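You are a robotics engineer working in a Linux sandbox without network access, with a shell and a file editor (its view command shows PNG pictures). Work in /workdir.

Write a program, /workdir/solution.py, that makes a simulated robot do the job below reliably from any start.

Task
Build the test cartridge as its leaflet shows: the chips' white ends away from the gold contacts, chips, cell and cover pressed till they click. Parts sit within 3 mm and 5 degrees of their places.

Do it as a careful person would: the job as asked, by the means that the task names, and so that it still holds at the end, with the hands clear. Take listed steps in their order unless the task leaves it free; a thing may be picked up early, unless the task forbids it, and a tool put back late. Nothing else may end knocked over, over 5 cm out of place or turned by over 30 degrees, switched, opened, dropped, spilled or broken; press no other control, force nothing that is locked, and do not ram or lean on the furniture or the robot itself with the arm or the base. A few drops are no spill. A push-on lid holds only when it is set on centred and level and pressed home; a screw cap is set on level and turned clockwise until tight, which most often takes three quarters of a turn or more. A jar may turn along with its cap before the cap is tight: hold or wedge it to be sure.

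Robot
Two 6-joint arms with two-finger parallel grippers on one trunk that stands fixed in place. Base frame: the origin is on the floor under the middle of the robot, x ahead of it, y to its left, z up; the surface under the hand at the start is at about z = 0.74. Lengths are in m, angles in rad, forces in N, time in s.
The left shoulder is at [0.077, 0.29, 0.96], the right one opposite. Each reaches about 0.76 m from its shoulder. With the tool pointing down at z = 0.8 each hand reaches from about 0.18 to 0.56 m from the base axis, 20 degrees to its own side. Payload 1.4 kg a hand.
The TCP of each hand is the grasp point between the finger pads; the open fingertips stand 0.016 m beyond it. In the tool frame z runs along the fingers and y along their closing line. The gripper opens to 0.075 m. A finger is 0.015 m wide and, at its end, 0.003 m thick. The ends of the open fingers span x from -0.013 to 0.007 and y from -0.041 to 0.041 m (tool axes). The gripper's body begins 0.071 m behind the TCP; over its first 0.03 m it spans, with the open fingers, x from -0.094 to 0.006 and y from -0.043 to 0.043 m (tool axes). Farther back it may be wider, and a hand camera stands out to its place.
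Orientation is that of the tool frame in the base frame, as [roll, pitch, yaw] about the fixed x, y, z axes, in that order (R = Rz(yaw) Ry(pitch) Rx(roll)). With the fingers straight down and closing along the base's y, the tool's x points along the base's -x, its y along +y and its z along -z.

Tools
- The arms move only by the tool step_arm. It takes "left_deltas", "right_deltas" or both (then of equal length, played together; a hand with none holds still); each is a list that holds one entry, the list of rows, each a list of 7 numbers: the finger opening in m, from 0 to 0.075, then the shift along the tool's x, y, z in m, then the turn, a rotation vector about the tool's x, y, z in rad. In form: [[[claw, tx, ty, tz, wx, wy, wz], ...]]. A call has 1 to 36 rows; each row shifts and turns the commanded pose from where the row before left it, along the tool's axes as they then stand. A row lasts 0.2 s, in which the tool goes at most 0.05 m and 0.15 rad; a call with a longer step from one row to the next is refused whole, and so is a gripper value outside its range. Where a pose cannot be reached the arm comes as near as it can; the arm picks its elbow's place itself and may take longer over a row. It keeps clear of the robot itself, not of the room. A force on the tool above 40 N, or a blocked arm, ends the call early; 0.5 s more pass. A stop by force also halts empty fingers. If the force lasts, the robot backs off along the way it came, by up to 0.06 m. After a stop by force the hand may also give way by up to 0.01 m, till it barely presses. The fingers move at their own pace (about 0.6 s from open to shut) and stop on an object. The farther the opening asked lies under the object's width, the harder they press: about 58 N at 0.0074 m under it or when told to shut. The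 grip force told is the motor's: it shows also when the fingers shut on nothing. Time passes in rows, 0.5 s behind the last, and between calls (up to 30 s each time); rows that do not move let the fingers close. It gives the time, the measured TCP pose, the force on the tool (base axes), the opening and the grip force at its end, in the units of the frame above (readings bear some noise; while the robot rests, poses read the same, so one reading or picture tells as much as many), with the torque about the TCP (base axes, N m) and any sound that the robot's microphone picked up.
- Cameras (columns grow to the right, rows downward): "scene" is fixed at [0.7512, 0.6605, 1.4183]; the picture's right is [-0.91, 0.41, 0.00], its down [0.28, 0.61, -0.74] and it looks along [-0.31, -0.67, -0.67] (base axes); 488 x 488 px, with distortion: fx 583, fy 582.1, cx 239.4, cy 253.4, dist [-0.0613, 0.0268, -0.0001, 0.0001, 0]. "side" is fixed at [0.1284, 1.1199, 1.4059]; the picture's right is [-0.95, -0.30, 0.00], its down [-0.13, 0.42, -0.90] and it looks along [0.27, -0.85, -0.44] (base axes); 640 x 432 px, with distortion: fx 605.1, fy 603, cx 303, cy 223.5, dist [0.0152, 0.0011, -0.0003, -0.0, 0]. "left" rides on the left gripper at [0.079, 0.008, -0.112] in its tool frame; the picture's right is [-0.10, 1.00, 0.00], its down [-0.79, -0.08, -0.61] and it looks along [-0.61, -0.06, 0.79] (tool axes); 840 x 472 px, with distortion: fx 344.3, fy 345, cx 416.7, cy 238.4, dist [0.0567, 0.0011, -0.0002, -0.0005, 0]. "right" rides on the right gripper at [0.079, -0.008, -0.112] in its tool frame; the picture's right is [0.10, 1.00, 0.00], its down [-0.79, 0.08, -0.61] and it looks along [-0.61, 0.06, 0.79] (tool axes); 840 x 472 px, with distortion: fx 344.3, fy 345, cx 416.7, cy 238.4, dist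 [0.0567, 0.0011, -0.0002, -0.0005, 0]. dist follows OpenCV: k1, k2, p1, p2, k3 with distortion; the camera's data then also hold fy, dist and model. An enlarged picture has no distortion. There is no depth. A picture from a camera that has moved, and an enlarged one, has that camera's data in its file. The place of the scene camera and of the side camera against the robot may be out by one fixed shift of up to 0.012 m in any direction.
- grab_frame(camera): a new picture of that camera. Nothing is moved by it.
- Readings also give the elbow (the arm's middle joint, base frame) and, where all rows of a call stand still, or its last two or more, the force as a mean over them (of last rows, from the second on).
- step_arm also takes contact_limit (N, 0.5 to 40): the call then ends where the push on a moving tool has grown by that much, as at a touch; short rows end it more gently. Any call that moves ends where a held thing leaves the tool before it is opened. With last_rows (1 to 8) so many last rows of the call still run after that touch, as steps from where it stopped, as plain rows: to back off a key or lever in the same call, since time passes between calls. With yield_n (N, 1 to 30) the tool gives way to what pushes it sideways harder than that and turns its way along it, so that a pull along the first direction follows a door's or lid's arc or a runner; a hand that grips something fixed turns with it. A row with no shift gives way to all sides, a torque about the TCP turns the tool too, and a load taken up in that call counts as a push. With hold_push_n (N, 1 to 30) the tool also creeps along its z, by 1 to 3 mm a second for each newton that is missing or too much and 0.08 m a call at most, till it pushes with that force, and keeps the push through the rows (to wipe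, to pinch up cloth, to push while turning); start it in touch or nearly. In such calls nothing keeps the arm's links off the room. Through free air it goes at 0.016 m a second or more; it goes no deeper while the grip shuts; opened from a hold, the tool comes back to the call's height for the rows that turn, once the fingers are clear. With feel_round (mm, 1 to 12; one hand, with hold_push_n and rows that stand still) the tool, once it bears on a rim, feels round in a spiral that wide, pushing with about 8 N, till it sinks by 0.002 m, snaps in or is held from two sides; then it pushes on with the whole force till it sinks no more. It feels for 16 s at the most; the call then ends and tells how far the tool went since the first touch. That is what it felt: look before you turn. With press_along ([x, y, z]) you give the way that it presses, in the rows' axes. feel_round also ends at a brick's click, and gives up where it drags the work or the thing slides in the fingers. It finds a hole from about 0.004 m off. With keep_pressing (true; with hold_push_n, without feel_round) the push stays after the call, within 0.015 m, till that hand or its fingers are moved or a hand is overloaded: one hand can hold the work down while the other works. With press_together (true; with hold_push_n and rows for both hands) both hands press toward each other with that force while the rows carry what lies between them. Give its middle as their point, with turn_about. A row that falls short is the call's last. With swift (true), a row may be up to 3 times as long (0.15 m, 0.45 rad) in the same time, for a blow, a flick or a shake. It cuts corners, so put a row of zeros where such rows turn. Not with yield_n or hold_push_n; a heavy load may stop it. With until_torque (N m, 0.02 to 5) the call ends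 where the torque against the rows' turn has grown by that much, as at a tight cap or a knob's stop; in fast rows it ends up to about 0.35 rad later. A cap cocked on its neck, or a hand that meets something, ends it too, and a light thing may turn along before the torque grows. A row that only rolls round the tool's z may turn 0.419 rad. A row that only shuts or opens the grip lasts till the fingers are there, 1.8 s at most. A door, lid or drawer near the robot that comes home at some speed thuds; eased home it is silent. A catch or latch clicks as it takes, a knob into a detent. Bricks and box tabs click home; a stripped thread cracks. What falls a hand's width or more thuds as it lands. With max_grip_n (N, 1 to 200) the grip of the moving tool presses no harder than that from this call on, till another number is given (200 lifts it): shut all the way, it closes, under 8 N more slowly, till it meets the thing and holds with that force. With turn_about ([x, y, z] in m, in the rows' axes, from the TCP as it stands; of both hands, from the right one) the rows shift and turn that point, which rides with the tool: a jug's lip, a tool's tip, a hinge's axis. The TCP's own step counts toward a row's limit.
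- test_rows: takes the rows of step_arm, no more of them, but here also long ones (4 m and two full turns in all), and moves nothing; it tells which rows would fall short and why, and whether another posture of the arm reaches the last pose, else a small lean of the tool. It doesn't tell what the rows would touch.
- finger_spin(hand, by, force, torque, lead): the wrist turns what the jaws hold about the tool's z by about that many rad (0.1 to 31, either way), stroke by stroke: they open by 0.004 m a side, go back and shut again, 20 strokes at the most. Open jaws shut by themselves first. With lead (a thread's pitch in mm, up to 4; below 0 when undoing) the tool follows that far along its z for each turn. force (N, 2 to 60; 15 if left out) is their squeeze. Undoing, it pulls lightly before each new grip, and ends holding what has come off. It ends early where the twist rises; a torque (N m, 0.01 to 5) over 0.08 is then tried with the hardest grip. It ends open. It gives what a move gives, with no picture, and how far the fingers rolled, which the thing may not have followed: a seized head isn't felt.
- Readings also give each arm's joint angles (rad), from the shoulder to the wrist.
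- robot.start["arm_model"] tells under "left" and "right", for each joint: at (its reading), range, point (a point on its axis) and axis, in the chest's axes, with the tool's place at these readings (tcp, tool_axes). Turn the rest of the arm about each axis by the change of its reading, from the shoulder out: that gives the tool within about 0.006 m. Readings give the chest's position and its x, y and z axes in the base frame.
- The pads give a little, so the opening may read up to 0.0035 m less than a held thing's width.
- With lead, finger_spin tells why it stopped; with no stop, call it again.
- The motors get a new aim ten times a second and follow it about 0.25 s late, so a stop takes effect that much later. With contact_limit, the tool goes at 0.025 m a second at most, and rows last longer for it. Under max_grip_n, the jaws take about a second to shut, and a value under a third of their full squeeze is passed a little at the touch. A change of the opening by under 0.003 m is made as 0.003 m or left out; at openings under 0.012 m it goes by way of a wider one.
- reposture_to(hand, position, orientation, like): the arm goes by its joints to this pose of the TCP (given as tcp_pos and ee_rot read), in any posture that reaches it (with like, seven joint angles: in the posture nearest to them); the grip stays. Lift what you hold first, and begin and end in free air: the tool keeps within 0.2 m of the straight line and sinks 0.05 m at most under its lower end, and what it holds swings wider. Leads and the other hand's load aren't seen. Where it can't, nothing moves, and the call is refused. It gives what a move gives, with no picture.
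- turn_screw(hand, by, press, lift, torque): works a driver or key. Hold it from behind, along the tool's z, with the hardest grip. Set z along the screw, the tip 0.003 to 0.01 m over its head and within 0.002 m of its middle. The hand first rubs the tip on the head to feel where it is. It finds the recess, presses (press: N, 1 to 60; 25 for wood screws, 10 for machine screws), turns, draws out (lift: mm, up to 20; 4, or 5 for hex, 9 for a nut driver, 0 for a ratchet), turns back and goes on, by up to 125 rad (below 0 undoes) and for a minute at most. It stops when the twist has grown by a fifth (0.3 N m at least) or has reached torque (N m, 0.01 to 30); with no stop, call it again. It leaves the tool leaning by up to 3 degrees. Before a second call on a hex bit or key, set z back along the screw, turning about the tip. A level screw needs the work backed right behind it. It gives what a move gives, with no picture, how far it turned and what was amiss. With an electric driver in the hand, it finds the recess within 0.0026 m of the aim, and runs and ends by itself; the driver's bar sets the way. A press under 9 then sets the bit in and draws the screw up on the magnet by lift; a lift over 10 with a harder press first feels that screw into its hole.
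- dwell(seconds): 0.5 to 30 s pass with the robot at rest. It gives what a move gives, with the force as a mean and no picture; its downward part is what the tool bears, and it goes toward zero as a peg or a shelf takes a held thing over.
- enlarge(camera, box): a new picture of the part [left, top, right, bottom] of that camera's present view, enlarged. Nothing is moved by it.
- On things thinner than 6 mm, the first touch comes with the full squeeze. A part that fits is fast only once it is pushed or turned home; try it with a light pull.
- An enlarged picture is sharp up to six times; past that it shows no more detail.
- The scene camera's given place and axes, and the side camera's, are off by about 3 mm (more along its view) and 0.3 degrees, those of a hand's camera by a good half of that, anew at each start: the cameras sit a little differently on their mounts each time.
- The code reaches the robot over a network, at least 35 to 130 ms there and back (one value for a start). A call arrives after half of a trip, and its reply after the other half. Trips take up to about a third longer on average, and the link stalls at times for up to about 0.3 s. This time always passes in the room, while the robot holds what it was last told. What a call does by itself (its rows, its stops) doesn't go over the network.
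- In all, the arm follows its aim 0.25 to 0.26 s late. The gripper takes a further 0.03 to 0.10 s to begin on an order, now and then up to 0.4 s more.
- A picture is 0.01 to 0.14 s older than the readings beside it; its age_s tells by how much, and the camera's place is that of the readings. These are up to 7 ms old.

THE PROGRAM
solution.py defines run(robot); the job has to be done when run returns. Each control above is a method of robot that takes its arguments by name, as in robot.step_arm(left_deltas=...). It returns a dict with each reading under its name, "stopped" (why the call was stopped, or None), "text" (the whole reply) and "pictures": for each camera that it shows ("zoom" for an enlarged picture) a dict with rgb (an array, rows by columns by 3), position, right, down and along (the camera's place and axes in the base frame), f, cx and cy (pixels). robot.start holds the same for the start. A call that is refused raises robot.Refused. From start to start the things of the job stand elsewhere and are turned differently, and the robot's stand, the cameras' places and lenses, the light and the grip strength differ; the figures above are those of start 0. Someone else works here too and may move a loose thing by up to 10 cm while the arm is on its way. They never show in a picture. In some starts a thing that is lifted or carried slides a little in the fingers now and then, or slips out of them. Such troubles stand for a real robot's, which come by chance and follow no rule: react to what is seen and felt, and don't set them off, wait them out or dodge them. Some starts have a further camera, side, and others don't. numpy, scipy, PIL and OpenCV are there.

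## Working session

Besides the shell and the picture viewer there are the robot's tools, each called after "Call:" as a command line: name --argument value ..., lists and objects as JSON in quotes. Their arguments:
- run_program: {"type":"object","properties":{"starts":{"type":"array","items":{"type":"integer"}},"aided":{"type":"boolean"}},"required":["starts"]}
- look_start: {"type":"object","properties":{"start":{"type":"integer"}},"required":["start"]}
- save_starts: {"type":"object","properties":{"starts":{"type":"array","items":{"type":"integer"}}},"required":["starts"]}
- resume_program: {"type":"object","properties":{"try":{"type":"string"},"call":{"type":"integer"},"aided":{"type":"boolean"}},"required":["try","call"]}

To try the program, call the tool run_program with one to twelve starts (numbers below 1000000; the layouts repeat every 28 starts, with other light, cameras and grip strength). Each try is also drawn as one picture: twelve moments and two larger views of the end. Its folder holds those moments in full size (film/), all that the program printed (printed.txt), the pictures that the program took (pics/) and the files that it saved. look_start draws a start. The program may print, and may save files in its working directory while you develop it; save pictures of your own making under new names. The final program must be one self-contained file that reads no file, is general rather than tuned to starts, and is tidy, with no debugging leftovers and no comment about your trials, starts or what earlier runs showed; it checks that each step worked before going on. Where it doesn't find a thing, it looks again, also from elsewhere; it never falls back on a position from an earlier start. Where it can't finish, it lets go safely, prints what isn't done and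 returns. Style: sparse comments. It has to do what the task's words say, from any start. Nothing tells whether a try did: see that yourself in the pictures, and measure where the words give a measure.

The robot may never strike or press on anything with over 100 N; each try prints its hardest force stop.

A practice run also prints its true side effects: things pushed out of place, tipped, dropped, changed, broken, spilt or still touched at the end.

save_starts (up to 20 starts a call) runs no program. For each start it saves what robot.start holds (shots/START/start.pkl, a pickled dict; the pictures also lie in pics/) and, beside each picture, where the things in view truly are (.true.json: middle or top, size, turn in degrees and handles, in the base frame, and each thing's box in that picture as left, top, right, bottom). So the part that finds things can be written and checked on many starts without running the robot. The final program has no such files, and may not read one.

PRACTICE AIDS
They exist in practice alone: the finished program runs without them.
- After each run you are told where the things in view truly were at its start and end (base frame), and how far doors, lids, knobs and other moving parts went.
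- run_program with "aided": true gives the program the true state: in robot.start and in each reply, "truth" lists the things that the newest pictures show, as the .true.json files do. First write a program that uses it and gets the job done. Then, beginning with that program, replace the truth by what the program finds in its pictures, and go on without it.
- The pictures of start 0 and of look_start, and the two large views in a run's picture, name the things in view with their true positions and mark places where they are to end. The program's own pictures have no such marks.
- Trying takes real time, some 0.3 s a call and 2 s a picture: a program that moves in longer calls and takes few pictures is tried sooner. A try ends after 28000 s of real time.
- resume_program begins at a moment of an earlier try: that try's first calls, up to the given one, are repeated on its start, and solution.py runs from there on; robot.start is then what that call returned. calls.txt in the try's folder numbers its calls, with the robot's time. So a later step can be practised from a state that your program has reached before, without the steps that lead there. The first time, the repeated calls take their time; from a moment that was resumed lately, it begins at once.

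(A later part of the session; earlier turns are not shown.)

```bash
cd /workdir && cat src/d_arm.py src/f_plan.py
```

```text
# ---------------------------------------------------------------- the robot

class Link:
    """The robot's controls and its latest readings."""

    def __init__(self, robot):
        self.robot, self.readings = robot, dict(robot.start)

    def call(self, control, **arguments):
        reply = getattr(self.robot, control)(**arguments)
        self.readings.update(reply)
        return reply


class Camera:
    def __init__(self, link, name):
        self.link, self.name = link, name
        self.lens = link.robot.start["pictures"][name]
        self.first = Picture.of(self.lens)

    def shoot(self, T, focus=None):
        """A picture from pose T: all of the view, or enlarged round the points in focus."""
        if focus is None:
            shot = self.link.call("grab_frame", camera=self.name)["pictures"][self.name]
        else:
            C = apply(inv(T), focus)
            xy = (C[:, :2] / np.maximum(C[:, 2:], 20)).clip(-1.5, 1.5)
            if self.lens.get("dist") is not None:
                xy *= 1 + self.lens["dist"][0] * (xy ** 2).sum(1, keepdims=True)
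            uv = xy * self.lens["f"] + [self.lens["cx"], self.lens["cy"]]
            size = np.array([self.first.w, self.first.h])
            half = size / 2 * np.clip((np.ptp(uv, axis=0) / size).max(), 1 / 6, 0.99)
            middle = ((uv.min(0) + uv.max(0)) / 2).clip(half, size - half)
            box = np.r_[middle - half, middle + half].round(1).tolist()
            shot = self.link.call("enlarge", camera=self.name, box=box)["pictures"]["zoom"]
        pic = Picture.of(shot)
        pic.T, pic.camera = T, self.name
        return pic


class ArmError:
    """A Gaussian process over the arm's postures for how far the tool is from its reading."""

    PLAY = 0.12

    def __init__(self, hand):
        self.hand, self.sightings = hand, []

    def features(self, T):
        q = joints_for(self.hand, T)
        if np.isnan(q).any():
            q = joints_for(self.hand, shift(*(0.1 * ([60, 300 * HANDS[self.hand], 960] - T[:3, 3]))) @ T)
        q = np.nan_to_num(q)
        _, points, axes = forward(self.hand, q)
        J = np.c_[np.cross(axes, T[:3, 3] - points) * DEG, axes].T
        lever = np.linalg.norm(T[:2, 3] - points[:, :2], axis=1) / 400
        tool = np.kron(np.diag([2.0, 2.0]), T[:3, :3])
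        frame = np.diag([8, 8, 4, 0.3, 0.3, 0.6])
        frame[:2, 5] = np.array([-T[1, 3], T[0, 3] - 500]) * 0.6 * DEG
        return q, J, np.c_[0.7 * J, 0.7 * (J * lever)[:, 1:4], tool, frame]

    @staticmethod
    def kernel(a, b):
        near = np.exp(-0.5 * ((a[0] - b[0]) ** 2).sum() / 0.7 ** 2)
        return a[2] @ b[2].T + near * 0.25 ** 2 * a[1] @ b[1].T

    def learn(self, read, true, cov):
        f = self.features(read)
        noise = cov + self.PLAY ** 2 * f[1] @ f[1].T + variance(0.2, 0.2, 0.05, 0.05)
        kept = [s for s in self.sightings if norm(s[0][0] - f[0]) > 0.08
                or np.trace(s[2]) < 0.5 * np.trace(noise)]
        self.sightings = kept[-29:] + [(f, gap(read, true), noise)]
        self.inverse = np.linalg.inv(np.block([
            [self.kernel(a[0], b[0]) + a[2] * (a is b) for b in self.sightings] for a in self.sightings]))

    def at(self, T):
        """The error to expect at the reading T, and its covariance."""
        f = self.features(T)
        cov = self.kernel(f, f) + self.PLAY ** 2 * f[1] @ f[1].T
        if not self.sightings:
            return np.zeros(6), cov
        K = np.hstack([self.kernel(f, s[0]) for s in self.sightings])
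        gain = K @ self.inverse
        return gain @ np.concatenate([s[1] for s in self.sightings]), cov - gain @ K.T


class Arm:
    """T is where the tool truly is, as far as known; aim is the pose last commanded."""

    def __init__(self, link, hand):
        self.link, self.hand = link, hand
        self.camera, self.error = Camera(link, hand), ArmError(hand)
        self.aim = self.T = self.read()
        self.claw = self.width()
        self.mount = inv(self.T) @ self.camera.first.T

    def reading(self, name):
        return self.link.readings[f"{self.hand}_{name}"]

    def read(self):
        R = Rotation.from_euler("xyz", self.reading("ee_rot")).as_matrix()
        return pose(R, np.array(self.reading("tcp_pos")) * 1000)

    def width(self):
        return self.reading("gripper_width") * 1000

    def calibrate(self):
        """Finds how the camera sits on the hand from the fingertips in its picture."""
        pic = self.camera.shoot(self.mount, lattice((-8, 8, -48, 48, -20, 20), 100))
        fit = fit_pose([pic], finger_bodies(np.eye(4), self.width(), 1), np.eye(4),
                       variance(1.6, 1.6, 0.1, 0.1), [], (5, 2, 1, 0.5))
        if fit.sure():
            self.mount = inv(fit.T) @ self.mount

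    def doubt(self):
        return self.error.at(self.read())[1]

    def seen_at(self, T, cov):
        self.error.learn(self.read(), T, cov)
        self.T = T

    def reading_for(self, T):
        return nudged(T, -self.error.at(nudged(T, -self.error.at(T)[0]))[0])

    def follow(self, path, claw=None, **options):
        """Moves through true poses, one a row."""
        self.claw = self.claw if claw is None else claw
        first, last = gap(self.T, self.aim), gap(path[-1], self.reading_for(path[-1]))
        aims = [nudged(T, first + (last - first) * (k + 1) / len(path)) for k, T in enumerate(path)]
        return self.command(aims, **options)

    def settle(self, aim, back):
        """Comes to an aim from the same side each time, so that the joints' play repeats."""
        x, y = aim[:2, 3] - [60, 300 * HANDS[self.hand]]
        aside = np.array([-y, x, 0]) * 4 / np.hypot(x, y) + [0, 0, 3]
        start = shift(*back) @ aim
        rise = [shift(*back) @ self.aim] if gap(self.aim, start)[:3] @ back > 0 else []
        return self.command(rise + [shift(*aside) @ start, start, start, aim])

    def push(self, d, steps=1, **options):
        return self.command([shift(*np.multiply(d, (k + 1) / steps)) @ self.aim for k in range(steps)],
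                            **options)

    def command(self, aims, **options):
        rows, before = [], self.read()
        play = gap(before, self.T) - self.error.at(before)[0]
        for target in aims:
            for T in between(self.aim, target, 48, 8.3):
                d = inv(self.aim) @ T
                step = np.r_[(d[:3, 3] / 1000).round(4), rotvec(d).round(3)]
                rows.append([round(float(np.clip(self.claw, 0, 75)) / 1000, 4), *step.tolist()])
                self.aim = self.aim @ pose(rot(step[3:]), step[:3] * 1000)
        for k in range(0, len(rows), 36):
            reply = self.link.call("step_arm", **{f"{self.hand}_deltas": [rows[k:k + 36]]}, **options)
            if reply["stopped"]:
                self.aim = self.read()
                break
        play *= np.exp(-(norm(gap(before, self.read())[:3]) / 25) ** 2)
        self.T = nudged(self.read(), self.error.at(self.read())[0] + play)
        return reply

    def go(self, T, claw=None, step=25, **options):
        return self.follow(between(self.T, T, step, 7), claw, **options)

    def grip(self, claw, **options):
        self.claw = claw
        return self.command([self.aim], **options)


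# ---------------------------------------------------------------- choosing grips and places

def shortfall(value, wanted):
    return np.maximum(wanted - value, 0)


def cheapest(costs, count):
    order = np.argsort(costs)[:count]
    return order[np.isfinite(costs[order])]


def reach_cost(hand, tools):
    """How awkward it is for a hand to work from above at tool poses; infinite where it can't."""
    room = np.minimum(ease(hand, tools), ease(hand, shift(z=35) @ tools))
    down, view = -tools[..., 2, 2], tools[..., 2, :3] @ EYE / norm(EYE)
    cost = 8 * shortfall(room, 0.25) + 2 * (1 - down) + 6 * shortfall(view, 0.55)
    return np.where((room > 0.04) & (down > 0.62), cost, np.inf)


def crowding(room):
    return np.where(room > -3, 0.25 * shortfall(room, 4) + 3 * shortfall(room, 1.5), np.inf)


def viewpoint(spot, distance):
    """The hand and the tool pose that show a spot best, well clear of the fingers."""
    back = shift(*-(EYE + distance * np.array([-0.37, 0, 0.93])))
    options = [(8 * shortfall(ease(hand, T), 0.3) + abs(lean - 5) / 30 + abs(yaw) / 60
                + 0.01 * shortfall(side * T[1, 3], 50) + 0.05 * shortfall(T[0, 3], 250), hand, T)
               for hand, side in HANDS.items() for yaw in range(-45, 46, 15)
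               for lean in range(-15, 36, 5) for T in [tool_pose(spot, yaw, lean) @ back]]
    return min(options, key=lambda option: option[0])[1:]


class Planner:
    SPARE_TO_TAKE, SPARE_TO_LEAVE = 10, 5.5  # how much wider than the part the fingers open
    REGRIP, HANDOVER = 3, 6

    def __init__(self, scene):
        self.scene = scene

    def work_cost(self, hand, tools, widths, spare, solids, own=()):
        """reach_cost, plus a cost for coming near things with the fingers open or shut."""
        cost = reach_cost(hand, tools)
        ok = np.flatnonzero(np.isfinite(cost))
        wide, shut = (hand_points(tools[ok], widths[ok] + extra) for extra in (spare, 0))
        room = np.minimum(clearance(wide, solids), clearance(shut, solids))
        room = np.minimum(room, 2 * clearance(wide, own))
        P = apply(inv(self.scene.kit), wide)
        near_leaflet = (P[..., 0] - LEAFLET_FOOT - 0.5 * (P[..., 2] - TABLE)).max(-1)
        cost[ok] += crowding(room) + 0.12 * np.maximum(near_leaflet, 0)
        return cost

    def grip_cost(self, hand, part, T, spare, grips=None):
        """The cost of holding the part at T: with each grip of its kind, or as it is held now."""
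        kind = part.kind
        grips, widths = grips or (kind.grips, kind.widths)
        return self.work_cost(hand, T @ grips, widths, spare, self.scene.solids(part),
                              solids_at(T, kind.boxes))

    def seat_cost(self, hand, part, grips=None):
        T = self.scene.seat(part.kind) @ shift(z=part.kind.proud)
        return self.grip_cost(hand, part, T, self.SPARE_TO_LEAVE, grips)

    @staticmethod
    def present_grip(part):
        return inv(part.held)[None], np.array([part.arm.width() + 1])

    def free_places(self, part, rest=np.eye(4)):
        """Poses in which the part would lie on the mat or the table with room all round."""
        kit, kind = self.scene.kit, part.kind
        places = np.array([kit @ shift(x, y) @ turn(z=yaw) for x in range(-215, 70, 35)
                           for y in range(-245, 246, 35) for yaw in range(0, 360, 15)])
        x0, x1, y0, y1 = kind.bounds[:4] + [-17, 17, -17, 17]
        P = np.swapaxes(places[:, :3, :3] @ lattice((x0, x1, y0, y1, 2, 13), 13).T + places[:, :3, 3:], 1, 2)
        ground = self.scene.ground(P)
        places[:, 2, 3] = ground[:, 0]
        P[..., 2] += ground - kit[2, 3]
        ok = (np.ptp(ground, axis=1) == 0) & (P[..., 0].min(1) > 250)
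        ok &= apply(inv(kit), P)[..., 0].max(1) < LEAFLET_FOOT
        places = places[ok][clearance(P[ok], self.scene.solids(part)) > 0]
        return places @ shift(z=-apply(rest, kind.corners)[:, 2].min()) @ rest

    @staticmethod
    def on_flat(hand, places, grips, widths):
        """For each place and grip: the cost of holding the part there on bare ground."""
        room = 2.5 * hand_points(grips, widths)[..., 2].min(-1)
        return reach_cost(hand, places[:, None] @ grips) + crowding(room)

    def onward(self, part, places, at_seat):
        """For each place: the cost of taking the part from there to its seat."""
        kind, best = part.kind, np.full(len(places), np.inf)
        for hand in HANDS:
            k = cheapest(at_seat[hand] + kind.costs, 40)
            costs = self.on_flat(hand, places, kind.grips[k], kind.widths[k])
            best = np.minimum(best, (costs + at_seat[hand][k] + kind.costs[k]).min(1, initial=np.inf))
        return best

    def pick(self, part):
        """For each hand, the cost of each grip on the part as it lies, with all that follows."""
        kind = part.kind
        at_seat = {hand: self.seat_cost(hand, part) for hand in HANDS}
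        here = {hand: self.grip_cost(hand, part, part.T, self.SPARE_TO_TAKE) + kind.costs
                for hand in HANDS}
        from_below = kind.grips[:, 2, 2] > -0.3
        total = {hand: here[hand] + np.where(from_below, self.HANDOVER, at_seat[hand]) for hand in HANDS}
        if min(total[hand].min() for hand in HANDS) > self.REGRIP:
            places = self.free_places(part)
            onward = self.onward(part, places, at_seat)
            for hand in HANDS:
                k = cheapest(here[hand], 80)
                costs = self.on_flat(hand, places, kind.grips[k], kind.widths[k]) + onward[:, None]
                total[hand][k] = np.minimum(total[hand][k],
                                            here[hand][k] + self.REGRIP + costs.min(0, initial=np.inf))
        return total

    def place_to_lay(self, part, rest=None):
        """Where to lay the held part, upright for a better grip or else in a given rest; the cost."""
        hand, grip = part.arm.hand, self.present_grip(part)
        places = self.free_places(part, np.eye(4) if rest is None else rest)
        costs = reach_cost(hand, places @ grip[0][0])
        costs += np.linalg.norm(places[:, :2, 3] - part.T[:2, 3], axis=1) / 400
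        if rest is None:
            costs += self.onward(part, places, {h: self.seat_cost(h, part) for h in HANDS})
        options = [(costs[k] - reach_cost(hand, places[k] @ grip[0][0])
                    + self.grip_cost(hand, part, places[k], self.SPARE_TO_LEAVE, grip)[0], places[k])
                   for k in cheapest(costs, 15)]
        return min(options, key=lambda option: option[0], default=(np.inf, None))

    def press(self, part, last):
        """The hand and the pose at which shut fingertips bear on the middle of the seated part."""
        top = self.scene.seat(part.kind) @ shift(z=part.kind.top)
        tools = np.array([top @ turn(z=yaw) @ tip for yaw in range(0, 360, 15) for tip in TIPS])
        change = np.linalg.norm(tools[:, :3, :3] - last.T[:3, :3], axis=(1, 2))
        costs = {hand: self.work_cost(hand, tools, np.zeros(len(tools)), 0, self.scene.solids(part))
                 + (0.4 * change if hand == last.hand else 1.5) for hand in HANDS}
        hand = min(costs, key=lambda h: costs[h].min())
        return hand, tools[costs[hand].argmin()]

    def taking_grips(self, part, taker):
        """For each grip: the cost for the other hand to take the held part so and go on with it."""
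        kind, (giving, width) = part.kind, self.present_grip(part)
        costs = kind.costs + np.minimum(self.seat_cost(taker, part), 2 * self.REGRIP)
        facing = kind.grips[:, :3, 2] @ giving[0, :3, 2] < -0.4
        costs[~facing | (kind.grips[:, 2, 2] > -0.8)] = np.inf
        giver = cKDTree(hand_points(giving[0], width[0]))
        for k in np.flatnonzero(np.isfinite(costs)):
            P = hand_points(kind.grips[k], kind.widths[k] + np.array([0, self.SPARE_TO_TAKE]))
            room = giver.query(P.reshape(-1, 3), distance_upper_bound=20)[0].min()
            costs[k] += crowding(min(room, 20) - 4.5) + crowding(2 * clearance(P[1], solids_at(np.eye(4), kind.boxes)))
        return costs

    def posture_cost(self, hand, tools, middles):
        """How awkward tool poses are for a hand that meets the other one at middles."""
        room = np.minimum(ease(hand, tools), ease(hand, tools @ shift(z=-70)))
        wrist = tools[..., :3, :] @ [-44, 0, -166, 1]
        ok = (room > 0.12) & (HANDS[hand] * (wrist - middles)[..., 1] > 70)
        cost = np.where(ok, 8 * shortfall(room, 0.35), np.inf)
        P = hand_points(tools[ok], np.full(ok.sum(), 50))[:, ::3]
        cost[ok] += np.where((P[..., 2].min(1) > self.scene.kit[2, 3] + 38) & (P[..., 0].min(1) > 200),
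                             0, np.inf)
        return cost

    def meeting(self, part, taker):
        """A pose for the held part in the air, and the grip with which the other hand takes it."""
        kind, level = part.kind, self.scene.kit[2, 3]
        grip_costs = self.taking_grips(part, taker)
        turns = np.array([pose(R) for R in Rotation.random(2500, random_state=0).as_matrix()])
        poses = np.concatenate([shift(x, y, level + z) @ turns @ shift(*-kind.middle)
                                for x in (320, 370) for y in (-50, 0, 50) for z in (60, 85, 110)])
        middles = poses[:, :3, :] @ np.r_[kind.middle, 1]
        costs = self.posture_cost(part.arm.hand, poses @ inv(part.held), middles) + middles[:, 2] / 50
        costs += 0.3 * np.linalg.norm(poses[:, :3, :3] - part.T[:3, :3], axis=(1, 2))
        near = np.flatnonzero(np.isfinite(costs))
        options = [(np.inf, None, None)]
        for k in cheapest(grip_costs, 25):
            total = costs[near] + self.posture_cost(taker, poses[near] @ kind.grips[k], middles[near])
            options += [(total[i] + grip_costs[k], poses[near[i]], k) for i in cheapest(total, 1)]
        return min(options, key=lambda option: option[0])[1:]
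```

```bash
cd /workdir && cat src/e_scene.py; cat dev/dbg.py; cat build.sh dev/t_stop.py last.sh
```

```text
# ---------------------------------------------------------------- finding things

def slopes(rgb):
    """Colour gradients, evened out so that faint and strong edges count nearly alike."""
    image = cv2.GaussianBlur(rgb.astype("f4"), (0, 0), 1.1)
    g = np.dstack([cv2.Sobel(image, -1, 1, 0), cv2.Sobel(image, -1, 0, 1)]) / 8
    g /= np.sqrt((g ** 2).sum(2, keepdims=True) + 36)
    return g[..., :3].copy(), g[..., 3:].copy()


def likely_poses(pic, kinds, spot, tier):
    """The kinds and poses, lying about spot, whose drawings are most like the picture."""
    uv = pic.project(spot + [0, 0, kinds[0].middle[2]])
    radius = kinds[0].radius * pic.fx / norm(spot - pic.T[:3, 3])
    scale = min(1, 26 / radius)
    window = pic.cut(uv - 2.2 * radius, uv + 2.2 * radius, scale)
    stamp = pic.cut(uv - 1.25 * radius, uv + 1.25 * radius, 2 * scale)
    if not window or not stamp or stamp.w // 2 > window.w or stamp.h // 2 > window.h:
        return []
    seen, ground = slopes(window.rgb), np.median(window.rgb.reshape(-1, 3), 0)
    found = []
    for kind in kinds:
        for (roll, pitch), yaw in itertools.product(kind.rests[tier], range(0, 360, 15)):
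            T = turn(z=yaw) @ turn(y=pitch) @ turn(x=roll) @ shift(*-kind.middle)
            rise = -apply(T, kind.corners)[:, 2].min()
            middle = pic.on_level(uv, spot[2] + rise)
            drawing = Drawing(stamp, [(kind.shape, shift(*middle) @ T)])
            rgb = np.where(drawing.ids[..., None] < 0, ground, drawing.rgb)
            model = slopes(cv2.resize(rgb, (stamp.w // 2, stamp.h // 2), interpolation=cv2.INTER_AREA))
            match = sum(cv2.matchTemplate(a, b, cv2.TM_CCORR) for a, b in zip(seen, model))
            _, best, _, corner = cv2.minMaxLoc(match)
            place = window.on_level(corner + (stamp.project(middle) - 0.5) / 2, middle[2])
            found.append((best / np.sqrt(1 + np.square(model).sum()), kind, shift(*place) @ T))
    return [f[1:] for f in sorted(found, key=lambda f: -f[0])]


def hidden_by_hands(drawing, border):
    hidden = np.append(drawing.weight == 0, False)[drawing.ids].astype(np.uint8)
    return cv2.dilate(hidden, np.ones((2 * border + 1,) * 2)) > 0


def strangeness(pic, bodies):
    """For each pixel, 0 to 1: how unlike it is to what the known bodies should show there."""
    drawing = Drawing(pic, bodies)
    seen, model = (np.log(cv2.GaussianBlur(rgb.astype("f4"), (0, 0), 0.8) + 25)
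                   for rgb in (pic.rgb, drawing.rgb))
    hidden = hidden_by_hands(drawing, 9)
    off = seen - model
    off[hidden] = np.median(off[~hidden], 0)
    usual = cv2.medianBlur((off * 80 + 128).clip(0, 255).astype(np.uint8), 75)
    amount = np.abs(off - (usual - 128.0) / 80).max(2).astype("f4")
    return cv2.erode((amount - 0.12) / 0.3, np.ones((2, 2))).clip(0, 1) * ~hidden


def explains(pic, body, others):
    """Whether the picture's colours are more like the body's than like those behind it."""
    without, drawing = Drawing(pic, others), Drawing(pic, [body] + others)
    mine, seen = drawing.owners() == 0, np.log(pic.rgb + 25.0)
    rest = ~mine & ~hidden_by_hands(without, 9)
    if mine.sum() < 100 or rest.sum() < 100:
        return False
    seen -= np.median((seen - np.log(without.rgb + 25))[rest], 0)
    there, absent = (np.abs(seen - np.log(d.rgb + 25))[mine].max(1).mean() for d in (drawing, without))
    return there < 0.9 * absent + 0.03


def mat_pose(pic, level):
    """Roughly where the kit's blue mat lies."""
    cell = 4
    x, y = np.meshgrid(np.arange(150, 900, cell), np.arange(-700, 700, cell), indexing="ij")
    P = np.stack([x, y, np.full(x.shape, level)], -1)
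    uv = pic.project(P).astype("f4")
    r, g, b = np.moveaxis(cv2.remap(pic.rgb, uv[..., 0], uv[..., 1], cv2.INTER_LINEAR) + 1.0, -1, 0)
    votes = np.where((b > 1.2 * r) & (g > 1.15 * r) & (b < 1.7 * g), 1, -0.3 * pic.shows(P)).astype("f4")
    u, v = np.meshgrid(*[np.arange(-300, 301, cell)] * 2, indexing="ij")
    found = []
    for yaw in range(-90, 90, 3):
        along = apply(turn(z=-yaw), np.stack([u, v, 0 * u], -1))
        mat = (np.abs(along[..., :2]) <= [100, 280]).all(-1).astype("f4")
        _, best, _, (j, i) = cv2.minMaxLoc(cv2.filter2D(votes, -1, mat, borderType=cv2.BORDER_CONSTANT))
        found.append((best, x[i, j], y[i, j], yaw))
    _, x, y, yaw = max(found)
    return shift(x, y, level) @ turn(z=yaw)


class Part:
    """A part that has been found. While an arm holds it, held is its pose in that tool."""

    def __init__(self, kind, T):
        self.kind, self.lying, self.built = kind, T, False
        self.arm = self.held = None

    @property
    def T(self):
        return self.arm.T @ self.held if self.arm else self.lying

    def put(self, T, arm=None):
        self.lying, self.arm, self.held = T, arm, arm and inv(arm.T) @ T

    def seen(self, T, pic):
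        """Seen by the other hand, it tells where the holding hand is rather than how it is held."""
        if self.arm and self.arm.hand != pic.camera:
            self.arm.T = T @ inv(self.held)
        else:
            self.put(T, self.arm)

    def middle(self):
        return apply(self.T, self.kind.middle)

    def around(self, margin):
        return apply(self.T, lattice(self.kind.bounds + np.tile([-margin, margin], 3), 1000))


class Scene:
    """What is known of the bench. Its frame is the base's, as near as the kit's pose tells it."""

    TABLE_HEIGHT = 740

    def __init__(self, link):
        self.link, self.kit, self.parts = link, None, []
        self.arms = {hand: Arm(link, hand) for hand in HANDS}

    def part(self, kind):
        return next((p for p in self.parts if p.kind is kind), None)

    def seat(self, kind):
        if kind is UNREAD_CHIP:
            kind = next(k for k in BIG_CHIPS if not self.part(k))
        return (self.part(kind.on).T if kind.on else self.kit) @ kind.seat

    def missing(self, kinds):
        absent = [kind for kind in kinds if not self.part(kind)]
        unread = [p for p in self.parts if p.kind is UNREAD_CHIP]
        if len(unread) >= len(set(absent) & set(BIG_CHIPS)):
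            return [kind for kind in absent if kind not in BIG_CHIPS]
        return absent

    def bodies(self, but=None, built=None):
        """Shapes and poses: all of them, those that stand fast (built), or the others."""
        fast = [(KIT, self.kit)] + [(p.kind.shape, p.T) for p in self.parts if p.built and p is not but]
        rest = [(p.kind.shape, p.T) for p in self.parts if not p.built and p is not but]
        for arm in self.arms.values():
            rest += finger_bodies(arm.T, arm.width()) + [(PALM, arm.T)]
        return {True: fast, False: rest, None: fast + rest}[built]

    def solids(self, but=None):
        return sum((solids_at(p.T, p.kind.boxes) for p in self.parts if p is not but and not p.arm),
                   solids_at(self.kit, KIT_BOXES))

    def ground(self, P):
        """The height of the mat or the table under P."""
        on_mat = (np.abs(apply(inv(self.kit), P)[..., :2]) < [100, 280]).all(-1)
        return self.kit[2, 3] + np.where(on_mat, 0, TABLE)

    def find_kit(self, pic):
        level = self.TABLE_HEIGHT - TABLE
        eye, rough = pic.T[:3, 3], mat_pose(pic, level)
        parts = [(KIT, np.eye(4)), (SHELL.shape, SHELL.seat)]
        fit = max((fit_pose([pic], parts, rough @ turn(z=yaw), variance(15, 12, 1.5, 3), [],
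                            (25, 12, 6, 3, 2)) for yaw in (0, 180)), key=lambda f: f.score)
        if fit.sure(0.35, 60):
            kit = shift(*fit.T[:2, 3], level) @ turn(z=heading(fit.T))
            slant = apply(kit @ inv(fit.T), eye) - eye
            self.kit = shift(*-slant[:2]) @ kit

    def look(self, arm, focus=None):
        """A picture from the arm's camera. What stands fast in it tells where the arm truly is."""
        T, cov = arm.T, 4 * arm.doubt()
        pic = arm.camera.shoot(T @ arm.mount, focus)
        doubt = np.sqrt(np.trace(cov[:3, :3])) + 2 * np.sqrt(np.trace(cov[3:, 3:]))
        radii = [r for r in (40, 20, 8, 4) if r < 1.5 * doubt] + [2, 1] + [0.5] * (focus is not None)
        fit = fit_pose([pic], [(shape, inv(T) @ at) for shape, at in self.bodies(built=True)], T, cov,
                       self.bodies(built=False), radii)
        if fit.sure(0.4):
            arm.seen_at(T @ inv(fit.T) @ T, fit.cov)
        pic.T, pic.anchored = arm.T @ arm.mount, fit.sure(0.4)
        return pic

    def fit(self, kind, T, pic, spread, turning, but=None):
        radii = [r for r in (12, 6, 3) if r <= 2.5 * spread] + [1.5, 0.8, 0.5]
        middle = shift(*kind.middle)
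        fit = fit_pose([pic], [(kind.shape, inv(middle))], T @ middle,
                       variance(spread, spread, turning, turning), self.bodies(but), radii)
        fit.T = fit.T @ inv(middle)
        return fit

    def find(self, part, pic, spread, turning):
        """Corrects a part's pose by a picture; tells whether the part is there."""
        fit = self.fit(part.kind, part.T, pic, spread, turning, part)
        if fit.sure():
            part.seen(fit.T, pic)
        return fit.sure()

    def read_chip(self, part, pic, spread, turning):
        """As find, but trying each label that the chip may have, both ways round."""
        kinds = [kind for kind in BIG_CHIPS if self.part(kind) in (None, part)]
        fit, kind, yaw = max(((self.fit(kind, part.T @ turn(z=yaw), pic, spread, turning, part), kind, yaw)
                              for kind in kinds for yaw in (0, 180)), key=lambda f: f[0].score)
        if fit.sure():
            part.kind = kind
            part.put(part.T @ turn(z=yaw), part.arm)
            part.seen(fit.T, pic)
        return fit.sure()

    def search(self, arm, kinds, patience):
        """Looks for the missing ones among kinds in what the arm's camera sees."""
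        wide = self.look(arm)
        for kind in self.missing(kinds):
            for home in kind.homes:
                part = Part(kind, self.kit @ home)
                if self.in_sight(wide, part.around(0)) > 0.3:
                    if self.find(part, self.enlarged(arm, part.around(10)), 2, 3):
                        self.add(part)
        for group in ([COVER], [BOARD], [SHELL], BIG_CHIPS, [LOGIC_CHIP], [CELL]):
            failed, first = [], group[0]
            if any(self.in_sight(wide, Part(first, self.kit @ T).around(0)) < 0.3 for T in first.homes):
                continue
            while len(failed) < patience:
                wanted = [kind for kind in self.missing(kinds) if kind in group]
                spot = self.strange_spot(wide, first.radius, failed) if wanted else None
                if spot is None:
                    break
                zoom = self.enlarged(arm, spot + lattice((-1, 1, -1, 1, 0, 0), 2) * 2.3 * first.radius)
                if not self.identify(zoom, wanted + [UNREAD_CHIP] * (group is BIG_CHIPS), spot):
                    failed.append(spot)

    def add(self, part):
        self.parts.append(part)
        if part.kind is SHELL and norm(gap(part.T, self.seat(SHELL))) < 3.5:
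            part.put(self.seat(SHELL))
            part.built = True

    def enlarged(self, arm, focus):
        return arm.camera.shoot(arm.T @ arm.mount, focus)

    def in_sight(self, pic, P):
        """The share of the points that the picture shows."""
        u, v = pic.project(P[pic.shows(P, 5)]).astype(int).T
        return (~hidden_by_hands(Drawing(pic, self.bodies()), 4)[v, u]).sum() / len(P)

    def strange_spot(self, pic, radius, failed):
        """The place within reach that looks most like an unknown thing of that size."""
        uv = np.stack(np.meshgrid(np.arange(pic.w), np.arange(pic.h)), -1)
        P = pic.on_level(uv, self.kit[2, 3])
        x, y = P[..., 0], np.abs(P[..., 1])
        within = (x > 220) & (y < 540) & (np.hypot(x - 60, y - 300) < 700)
        x, y, _ = np.moveaxis(apply(inv(self.kit), P), -1, 0)
        lettering = (np.abs(x + 91) < 6) & (np.abs(y) < 48)
        strange = strangeness(pic, self.bodies()) * (within & ~lettering)
        strange *= np.clip(1 - (x - LEAFLET_FOOT) / 40, 0, 1)
        for spot in failed:
            strange *= np.linalg.norm(P - spot, axis=-1) > radius + 12
        size = radius * pic.fx / norm(P[pic.h // 4, pic.w // 2] - pic.T[:3, 3])
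        _, most, _, peak = cv2.minMaxLoc(cv2.GaussianBlur(strange.astype("f4"), (0, 0), 0.45 * size))
        if most < 0.04:
            return None
        level = self.ground(P[peak[::-1]])
        return pic.on_level(peak, level + 5) - [0, 0, 5]

    def identify(self, pic, kinds, spot):
        best, its_kind = Fit(None), None
        for tier in (0, 1):
            for kind, T in likely_poses(pic, kinds, spot, tier)[:5]:
                fit = self.fit(kind, T, pic, 5, 12)
                corners = apply(fit.T, kind.corners)
                grounded = -6 < corners[:, 2].min() - self.ground(corners).min() < 30
                if grounded and fit.sure(0.58) and fit.score > best.score:
                    if explains(pic, (kind.shape, fit.T), self.bodies()):
                        best, its_kind = fit, kind
            if best.score > 0.75:
                break
        if its_kind:
            if its_kind in BIG_CHIPS and not label_in_sight(best.T, pic):
                its_kind = UNREAD_CHIP
            self.add(Part(its_kind, best.T))
        return its_kind is not None


def label_in_sight(T, pic):
    way = pic.T[:3, 3] - T[:3, 3]
    return T[:3, 2] @ way > 0.15 * norm(way)




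# ======== development tail: tracing
import time as _time, pickle as _pickle, traceback as _tb
np.set_printoptions(precision=1, suppress=True, linewidth=200)
_S = dict(calls=0, k=0, t0=_time.time(), depth=0, b=None)
def _p(*a): print(f"[{_S['calls']:3d}]" + '  ' * _S['depth'], *a)
def _overlay(pic, bodies):
    d = Drawing(pic, bodies); e = d.outline(len(bodies), 4); im = pic.rgb[:, :, ::-1].copy()
    for u, v in np.rint(e['uv']).astype(int): im[v, u] = (255, 0, 255)
    return im
def _snap(pic, tag, extra=()):
    sc = _S['b'].scene; im = _overlay(pic, sc.bodies() + list(extra))
    cv2.putText(im, f"{_S['calls']} {tag}", (5, 22), 0, .7, (255, 0, 255), 2)
    _S['k'] += 1; cv2.imwrite(f"o{_S['calls']:03d}_{_S['k'] % 10}.jpg", im)
def _dump(tag, **kw):
    _pickle.dump({k: (dict(v.__dict__) if isinstance(v, Picture) else v) for k, v in kw.items()}, open(f"d{_S['calls']:03d}_{tag}.pkl", 'wb'))
def _state():
    sc = _S['b'].scene
    return dict(kit=sc.kit, parts=[(p.kind.name, p.T, p.built, p.arm and p.arm.hand) for p in sc.parts], arms={h: (a.T, a.width()) for h, a in sc.arms.items()})
def _wrap(cls, name):
    def deco(f):
        old = getattr(cls, name)
        setattr(cls, name, lambda self, *a, **k: f(old, self, *a, **k))
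    return deco
def _desc(T): return f"{T[:3,3]} yaw {heading(T) if T[2,2]>0 else np.arctan2(-T[0,1],T[1,1])/DEG:.0f} tilt {tilt(T):.0f}"
@_wrap(Link, 'call')
def _(old, self, control, **kw):
    t = _time.time(); r = old(self, control, **kw); _S['calls'] += 1; _S[control] = _S.get(control, 0) + _time.time() - t
    for l in r['text'].split('\n'):
        if l.startswith('heard'): _p('***', l)
    if r.get('stopped'): _p('STOP', r['stopped'][:90])
    return r
@_wrap(Builder, '__init__')
def _(old, self, robot): _S['b'] = self; old(self, robot)
@_wrap(Arm, 'calibrate')
def _(old, self):
    m = self.mount; old(self); _p('mount', self.hand, self.mount[:3, 3] - m[:3, 3])
@_wrap(Scene, 'find_kit')
def _(old, self, pic):
    old(self, pic); _p('kit', None if self.kit is None else _desc(self.kit) + ' %.1f' % heading(self.kit))
_fit = fit_pose
def fit_pose(*a, **k):
    _S['fit'] = _fit(*a, **k); return _S['fit']
@_wrap(Scene, 'look')
def _(old, self, arm, focus=None):
    T = arm.T; pic = old(self, arm, focus); f = _S['fit']; d = gap(T, arm.T); _S['look'] = f; _S['pic'] = pic
    if focus is None and (not f.sure(.6) or norm(d[:3]) > 5) or f.points > 25 and not f.sure(.5) or norm(d[:3]) > 4 and focus is not None:
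        _p('look', arm.hand, 'wide' if focus is None else 'zoom', d, '%.2f' % f.score, f.points); _snap(pic, 'look')
    return pic
@_wrap(Scene, 'find')
def _(old, self, part, pic, spread, turning):
    T = part.T; st = _state(); ok = old(self, part, pic, spread, turning); f = _S['fit']; _S['find'] = f
    if not f.sure(.62) or norm(gap(T, f.T)[:3]) > 4 or norm(gap(T, f.T)[3:]) > 6:
        _p('find', part.kind.name, ok, gap(T, f.T), '%.2f' % f.score, f.points); _snap(pic, 'find', [(part.kind.shape, part.T)])
        if not f.sure(.62): _dump('find', pic=pic, state=st, name=part.kind.name, T=T, spread=spread, turning=turning)
    return ok
@_wrap(Scene, 'read_chip')
def _(old, self, part, pic, spread, turning):
    T, k = part.T, part.kind; ok = old(self, part, pic, spread, turning)
    if not ok or k is not part.kind or norm(gap(T, part.T)) > 5: _p('read', ok, k.name, '->', part.kind.name, gap(T, part.T)); _snap(pic, 'read')
    return ok
@_wrap(Scene, 'identify')
def _(old, self, pic, kinds, spot):
    t = _time.time(); st = _state(); ok = old(self, pic, kinds, spot)
    _p('identify', kinds[0].name, spot, ok, '(%.1fs)' % (_time.time() - t)); _snap(pic, 'identify')
    if _DUMP: _dump('ident', pic=pic, state=st, kinds=[k.name for k in kinds], spot=spot)
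    return ok
@_wrap(Scene, 'add')
def _(old, self, part): old(self, part); _p('FOUND', part.kind.name, _desc(part.T))
@_wrap(Scene, 'search')
def _(old, self, arm, kinds, patience):
    _p('search', arm.hand, _desc(arm.T)); old(self, arm, kinds, patience); _snap(_S['pic'], 'searched')
    if _DUMP: _dump('wide', pic=_S['pic'], state=_state())
@_wrap(Builder, 'home')
def _(old, self, arm, now, target, marks, back, tolerance, observe):
    log = []
    def obs():
        observe(); log.append(gap(target(), now()))
    try: return old(self, arm, now, target, marks, back, tolerance, obs)
    finally:
        _p('home', len(log), ' '.join(str(g[:3]) for g in log[:-1]), log[-1] if log else '', 'look %.2f' % _S['look'].score); _snap(_S['pic'], 'home')
@_wrap(Builder, 'entered')
def _(old, self, part):
    ok = old(self, part); m = np.array(self.misfit(part))
    if m[0] < 8 and not np.array_equal(m, _S.get('m')): _p('misfit', m, gap(self.scene.seat(part.kind), part.T), ok); _snap(_S['pic'], 'misfit')
    _S['m'] = m
    return ok
@_wrap(Builder, 'close_on')
def _(old, self, arm, part, grip, back):
    G = part.kind.grips[grip]; _p('close', arm.hand, 'w', part.kind.widths[grip], _desc(part.T @ G))
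    try: old(self, arm, part, grip, back)
    finally: _p('gripped %.1f' % arm.width(), gap(part.T @ G, arm.T)); _snap(_S['pic'], 'gripped')
_KINDS = {k.name: k for k in sum(STEPS, []) + [UNREAD_CHIP]}
def _save():
    b = _S['b']; sc = b.scene
    if not _S.get('start'): _S['start'] = 1; _pickle.dump(b.link.robot.start if not _S.get('resumed') else _S['resumed'], open('start.pkl', 'wb'))
    _pickle.dump(dict(kit=sc.kit, parked=[a.hand for a in b.parked], readings={k: v for k, v in b.link.readings.items() if k != 'pictures'},
        parts=[(p.kind.name, p.lying, p.built, p.arm and p.arm.hand, p.held) for p in sc.parts],
        arms={h: dict(T=a.T, aim=a.aim, claw=a.claw, mount=a.mount, err=dict(a.error.__dict__)) for h, a in sc.arms.items()}), open(f"s{_S['calls']:03d}.pkl", 'wb'))
def _restore(robot, folder, call):
    class R:
        start = _pickle.load(open(f'/workdir/runs/{folder}/start.pkl', 'rb'))
        def __getattr__(s, n): return getattr(robot, n)
    _S['resumed'] = R.start; b = Builder(R()); st = _pickle.load(open(f'/workdir/runs/{folder}/s{call:03d}.pkl', 'rb')); sc = b.scene
    b.link.readings.update(st['readings']); sc.kit = st['kit']; b.parked = {b.arms[h] for h in st['parked']}; _S['calls'] = call
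    for h, d in st['arms'].items():
        a = b.arms[h]; a.error.__dict__.update(d.pop('err')); a.__dict__.update(d)
    for name, T, built, h, held in st['parts']:
        p = Part(_KINDS[name], T); p.built, p.arm, p.held = built, h and b.arms[h], held; sc.parts.append(p)
    return b
def _trace(name):
    @_wrap(Builder, name)
    def _(old, self, *a, **k):
        _save(); part = a[0] if a and isinstance(a[0], Part) else None
        _p(name.upper(), *([part.kind.name, _desc(part.T)] if part else []), 't=%.0f real=%.0f' % (self.link.readings['time_s'], _time.time() - _S['t0'])); _S['depth'] += 1
        try: return old(self, *a, **k)
        finally:
            _S['depth'] -= 1
            if name == 'press': _p('pressed', np.array(self.misfit(part))); _snap(_S['pic'], 'pressed')
for _n in ('pick', 'lay_down', 'hand_over', 'insert', 'press', 'recover', 'set_aside'): _trace(_n)
_DUMP = False
_run = run
def run(robot):
    try: _run(robot)
    finally: _p('real %.0f' % (_time.time() - _S['t0']), {k: round(_S.get(k, 0)) for k in ('step_arm', 'enlarge', 'grab_frame')}, 'cpu %.0f' % _time.process_time())
#!/bin/bash
# build.sh [final | extra tail file]: makes solution.py
cd /workdir
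cat src/[a-y]_*.py > solution.py
[ "$1" = final ] || cat dev/dbg.py $1 >> solution.py
python -c "import ast;ast.parse(open('solution.py').read())" && wc -l solution.py
_DUMP = True
@_wrap(Builder, 'press')
def _(old, self, part, last):
    _save(); raise SystemExit
#!/bin/bash
# last.sh [start]: newest run folder
ls -d /workdir/runs/*_start${1:-*} | tail -1
```

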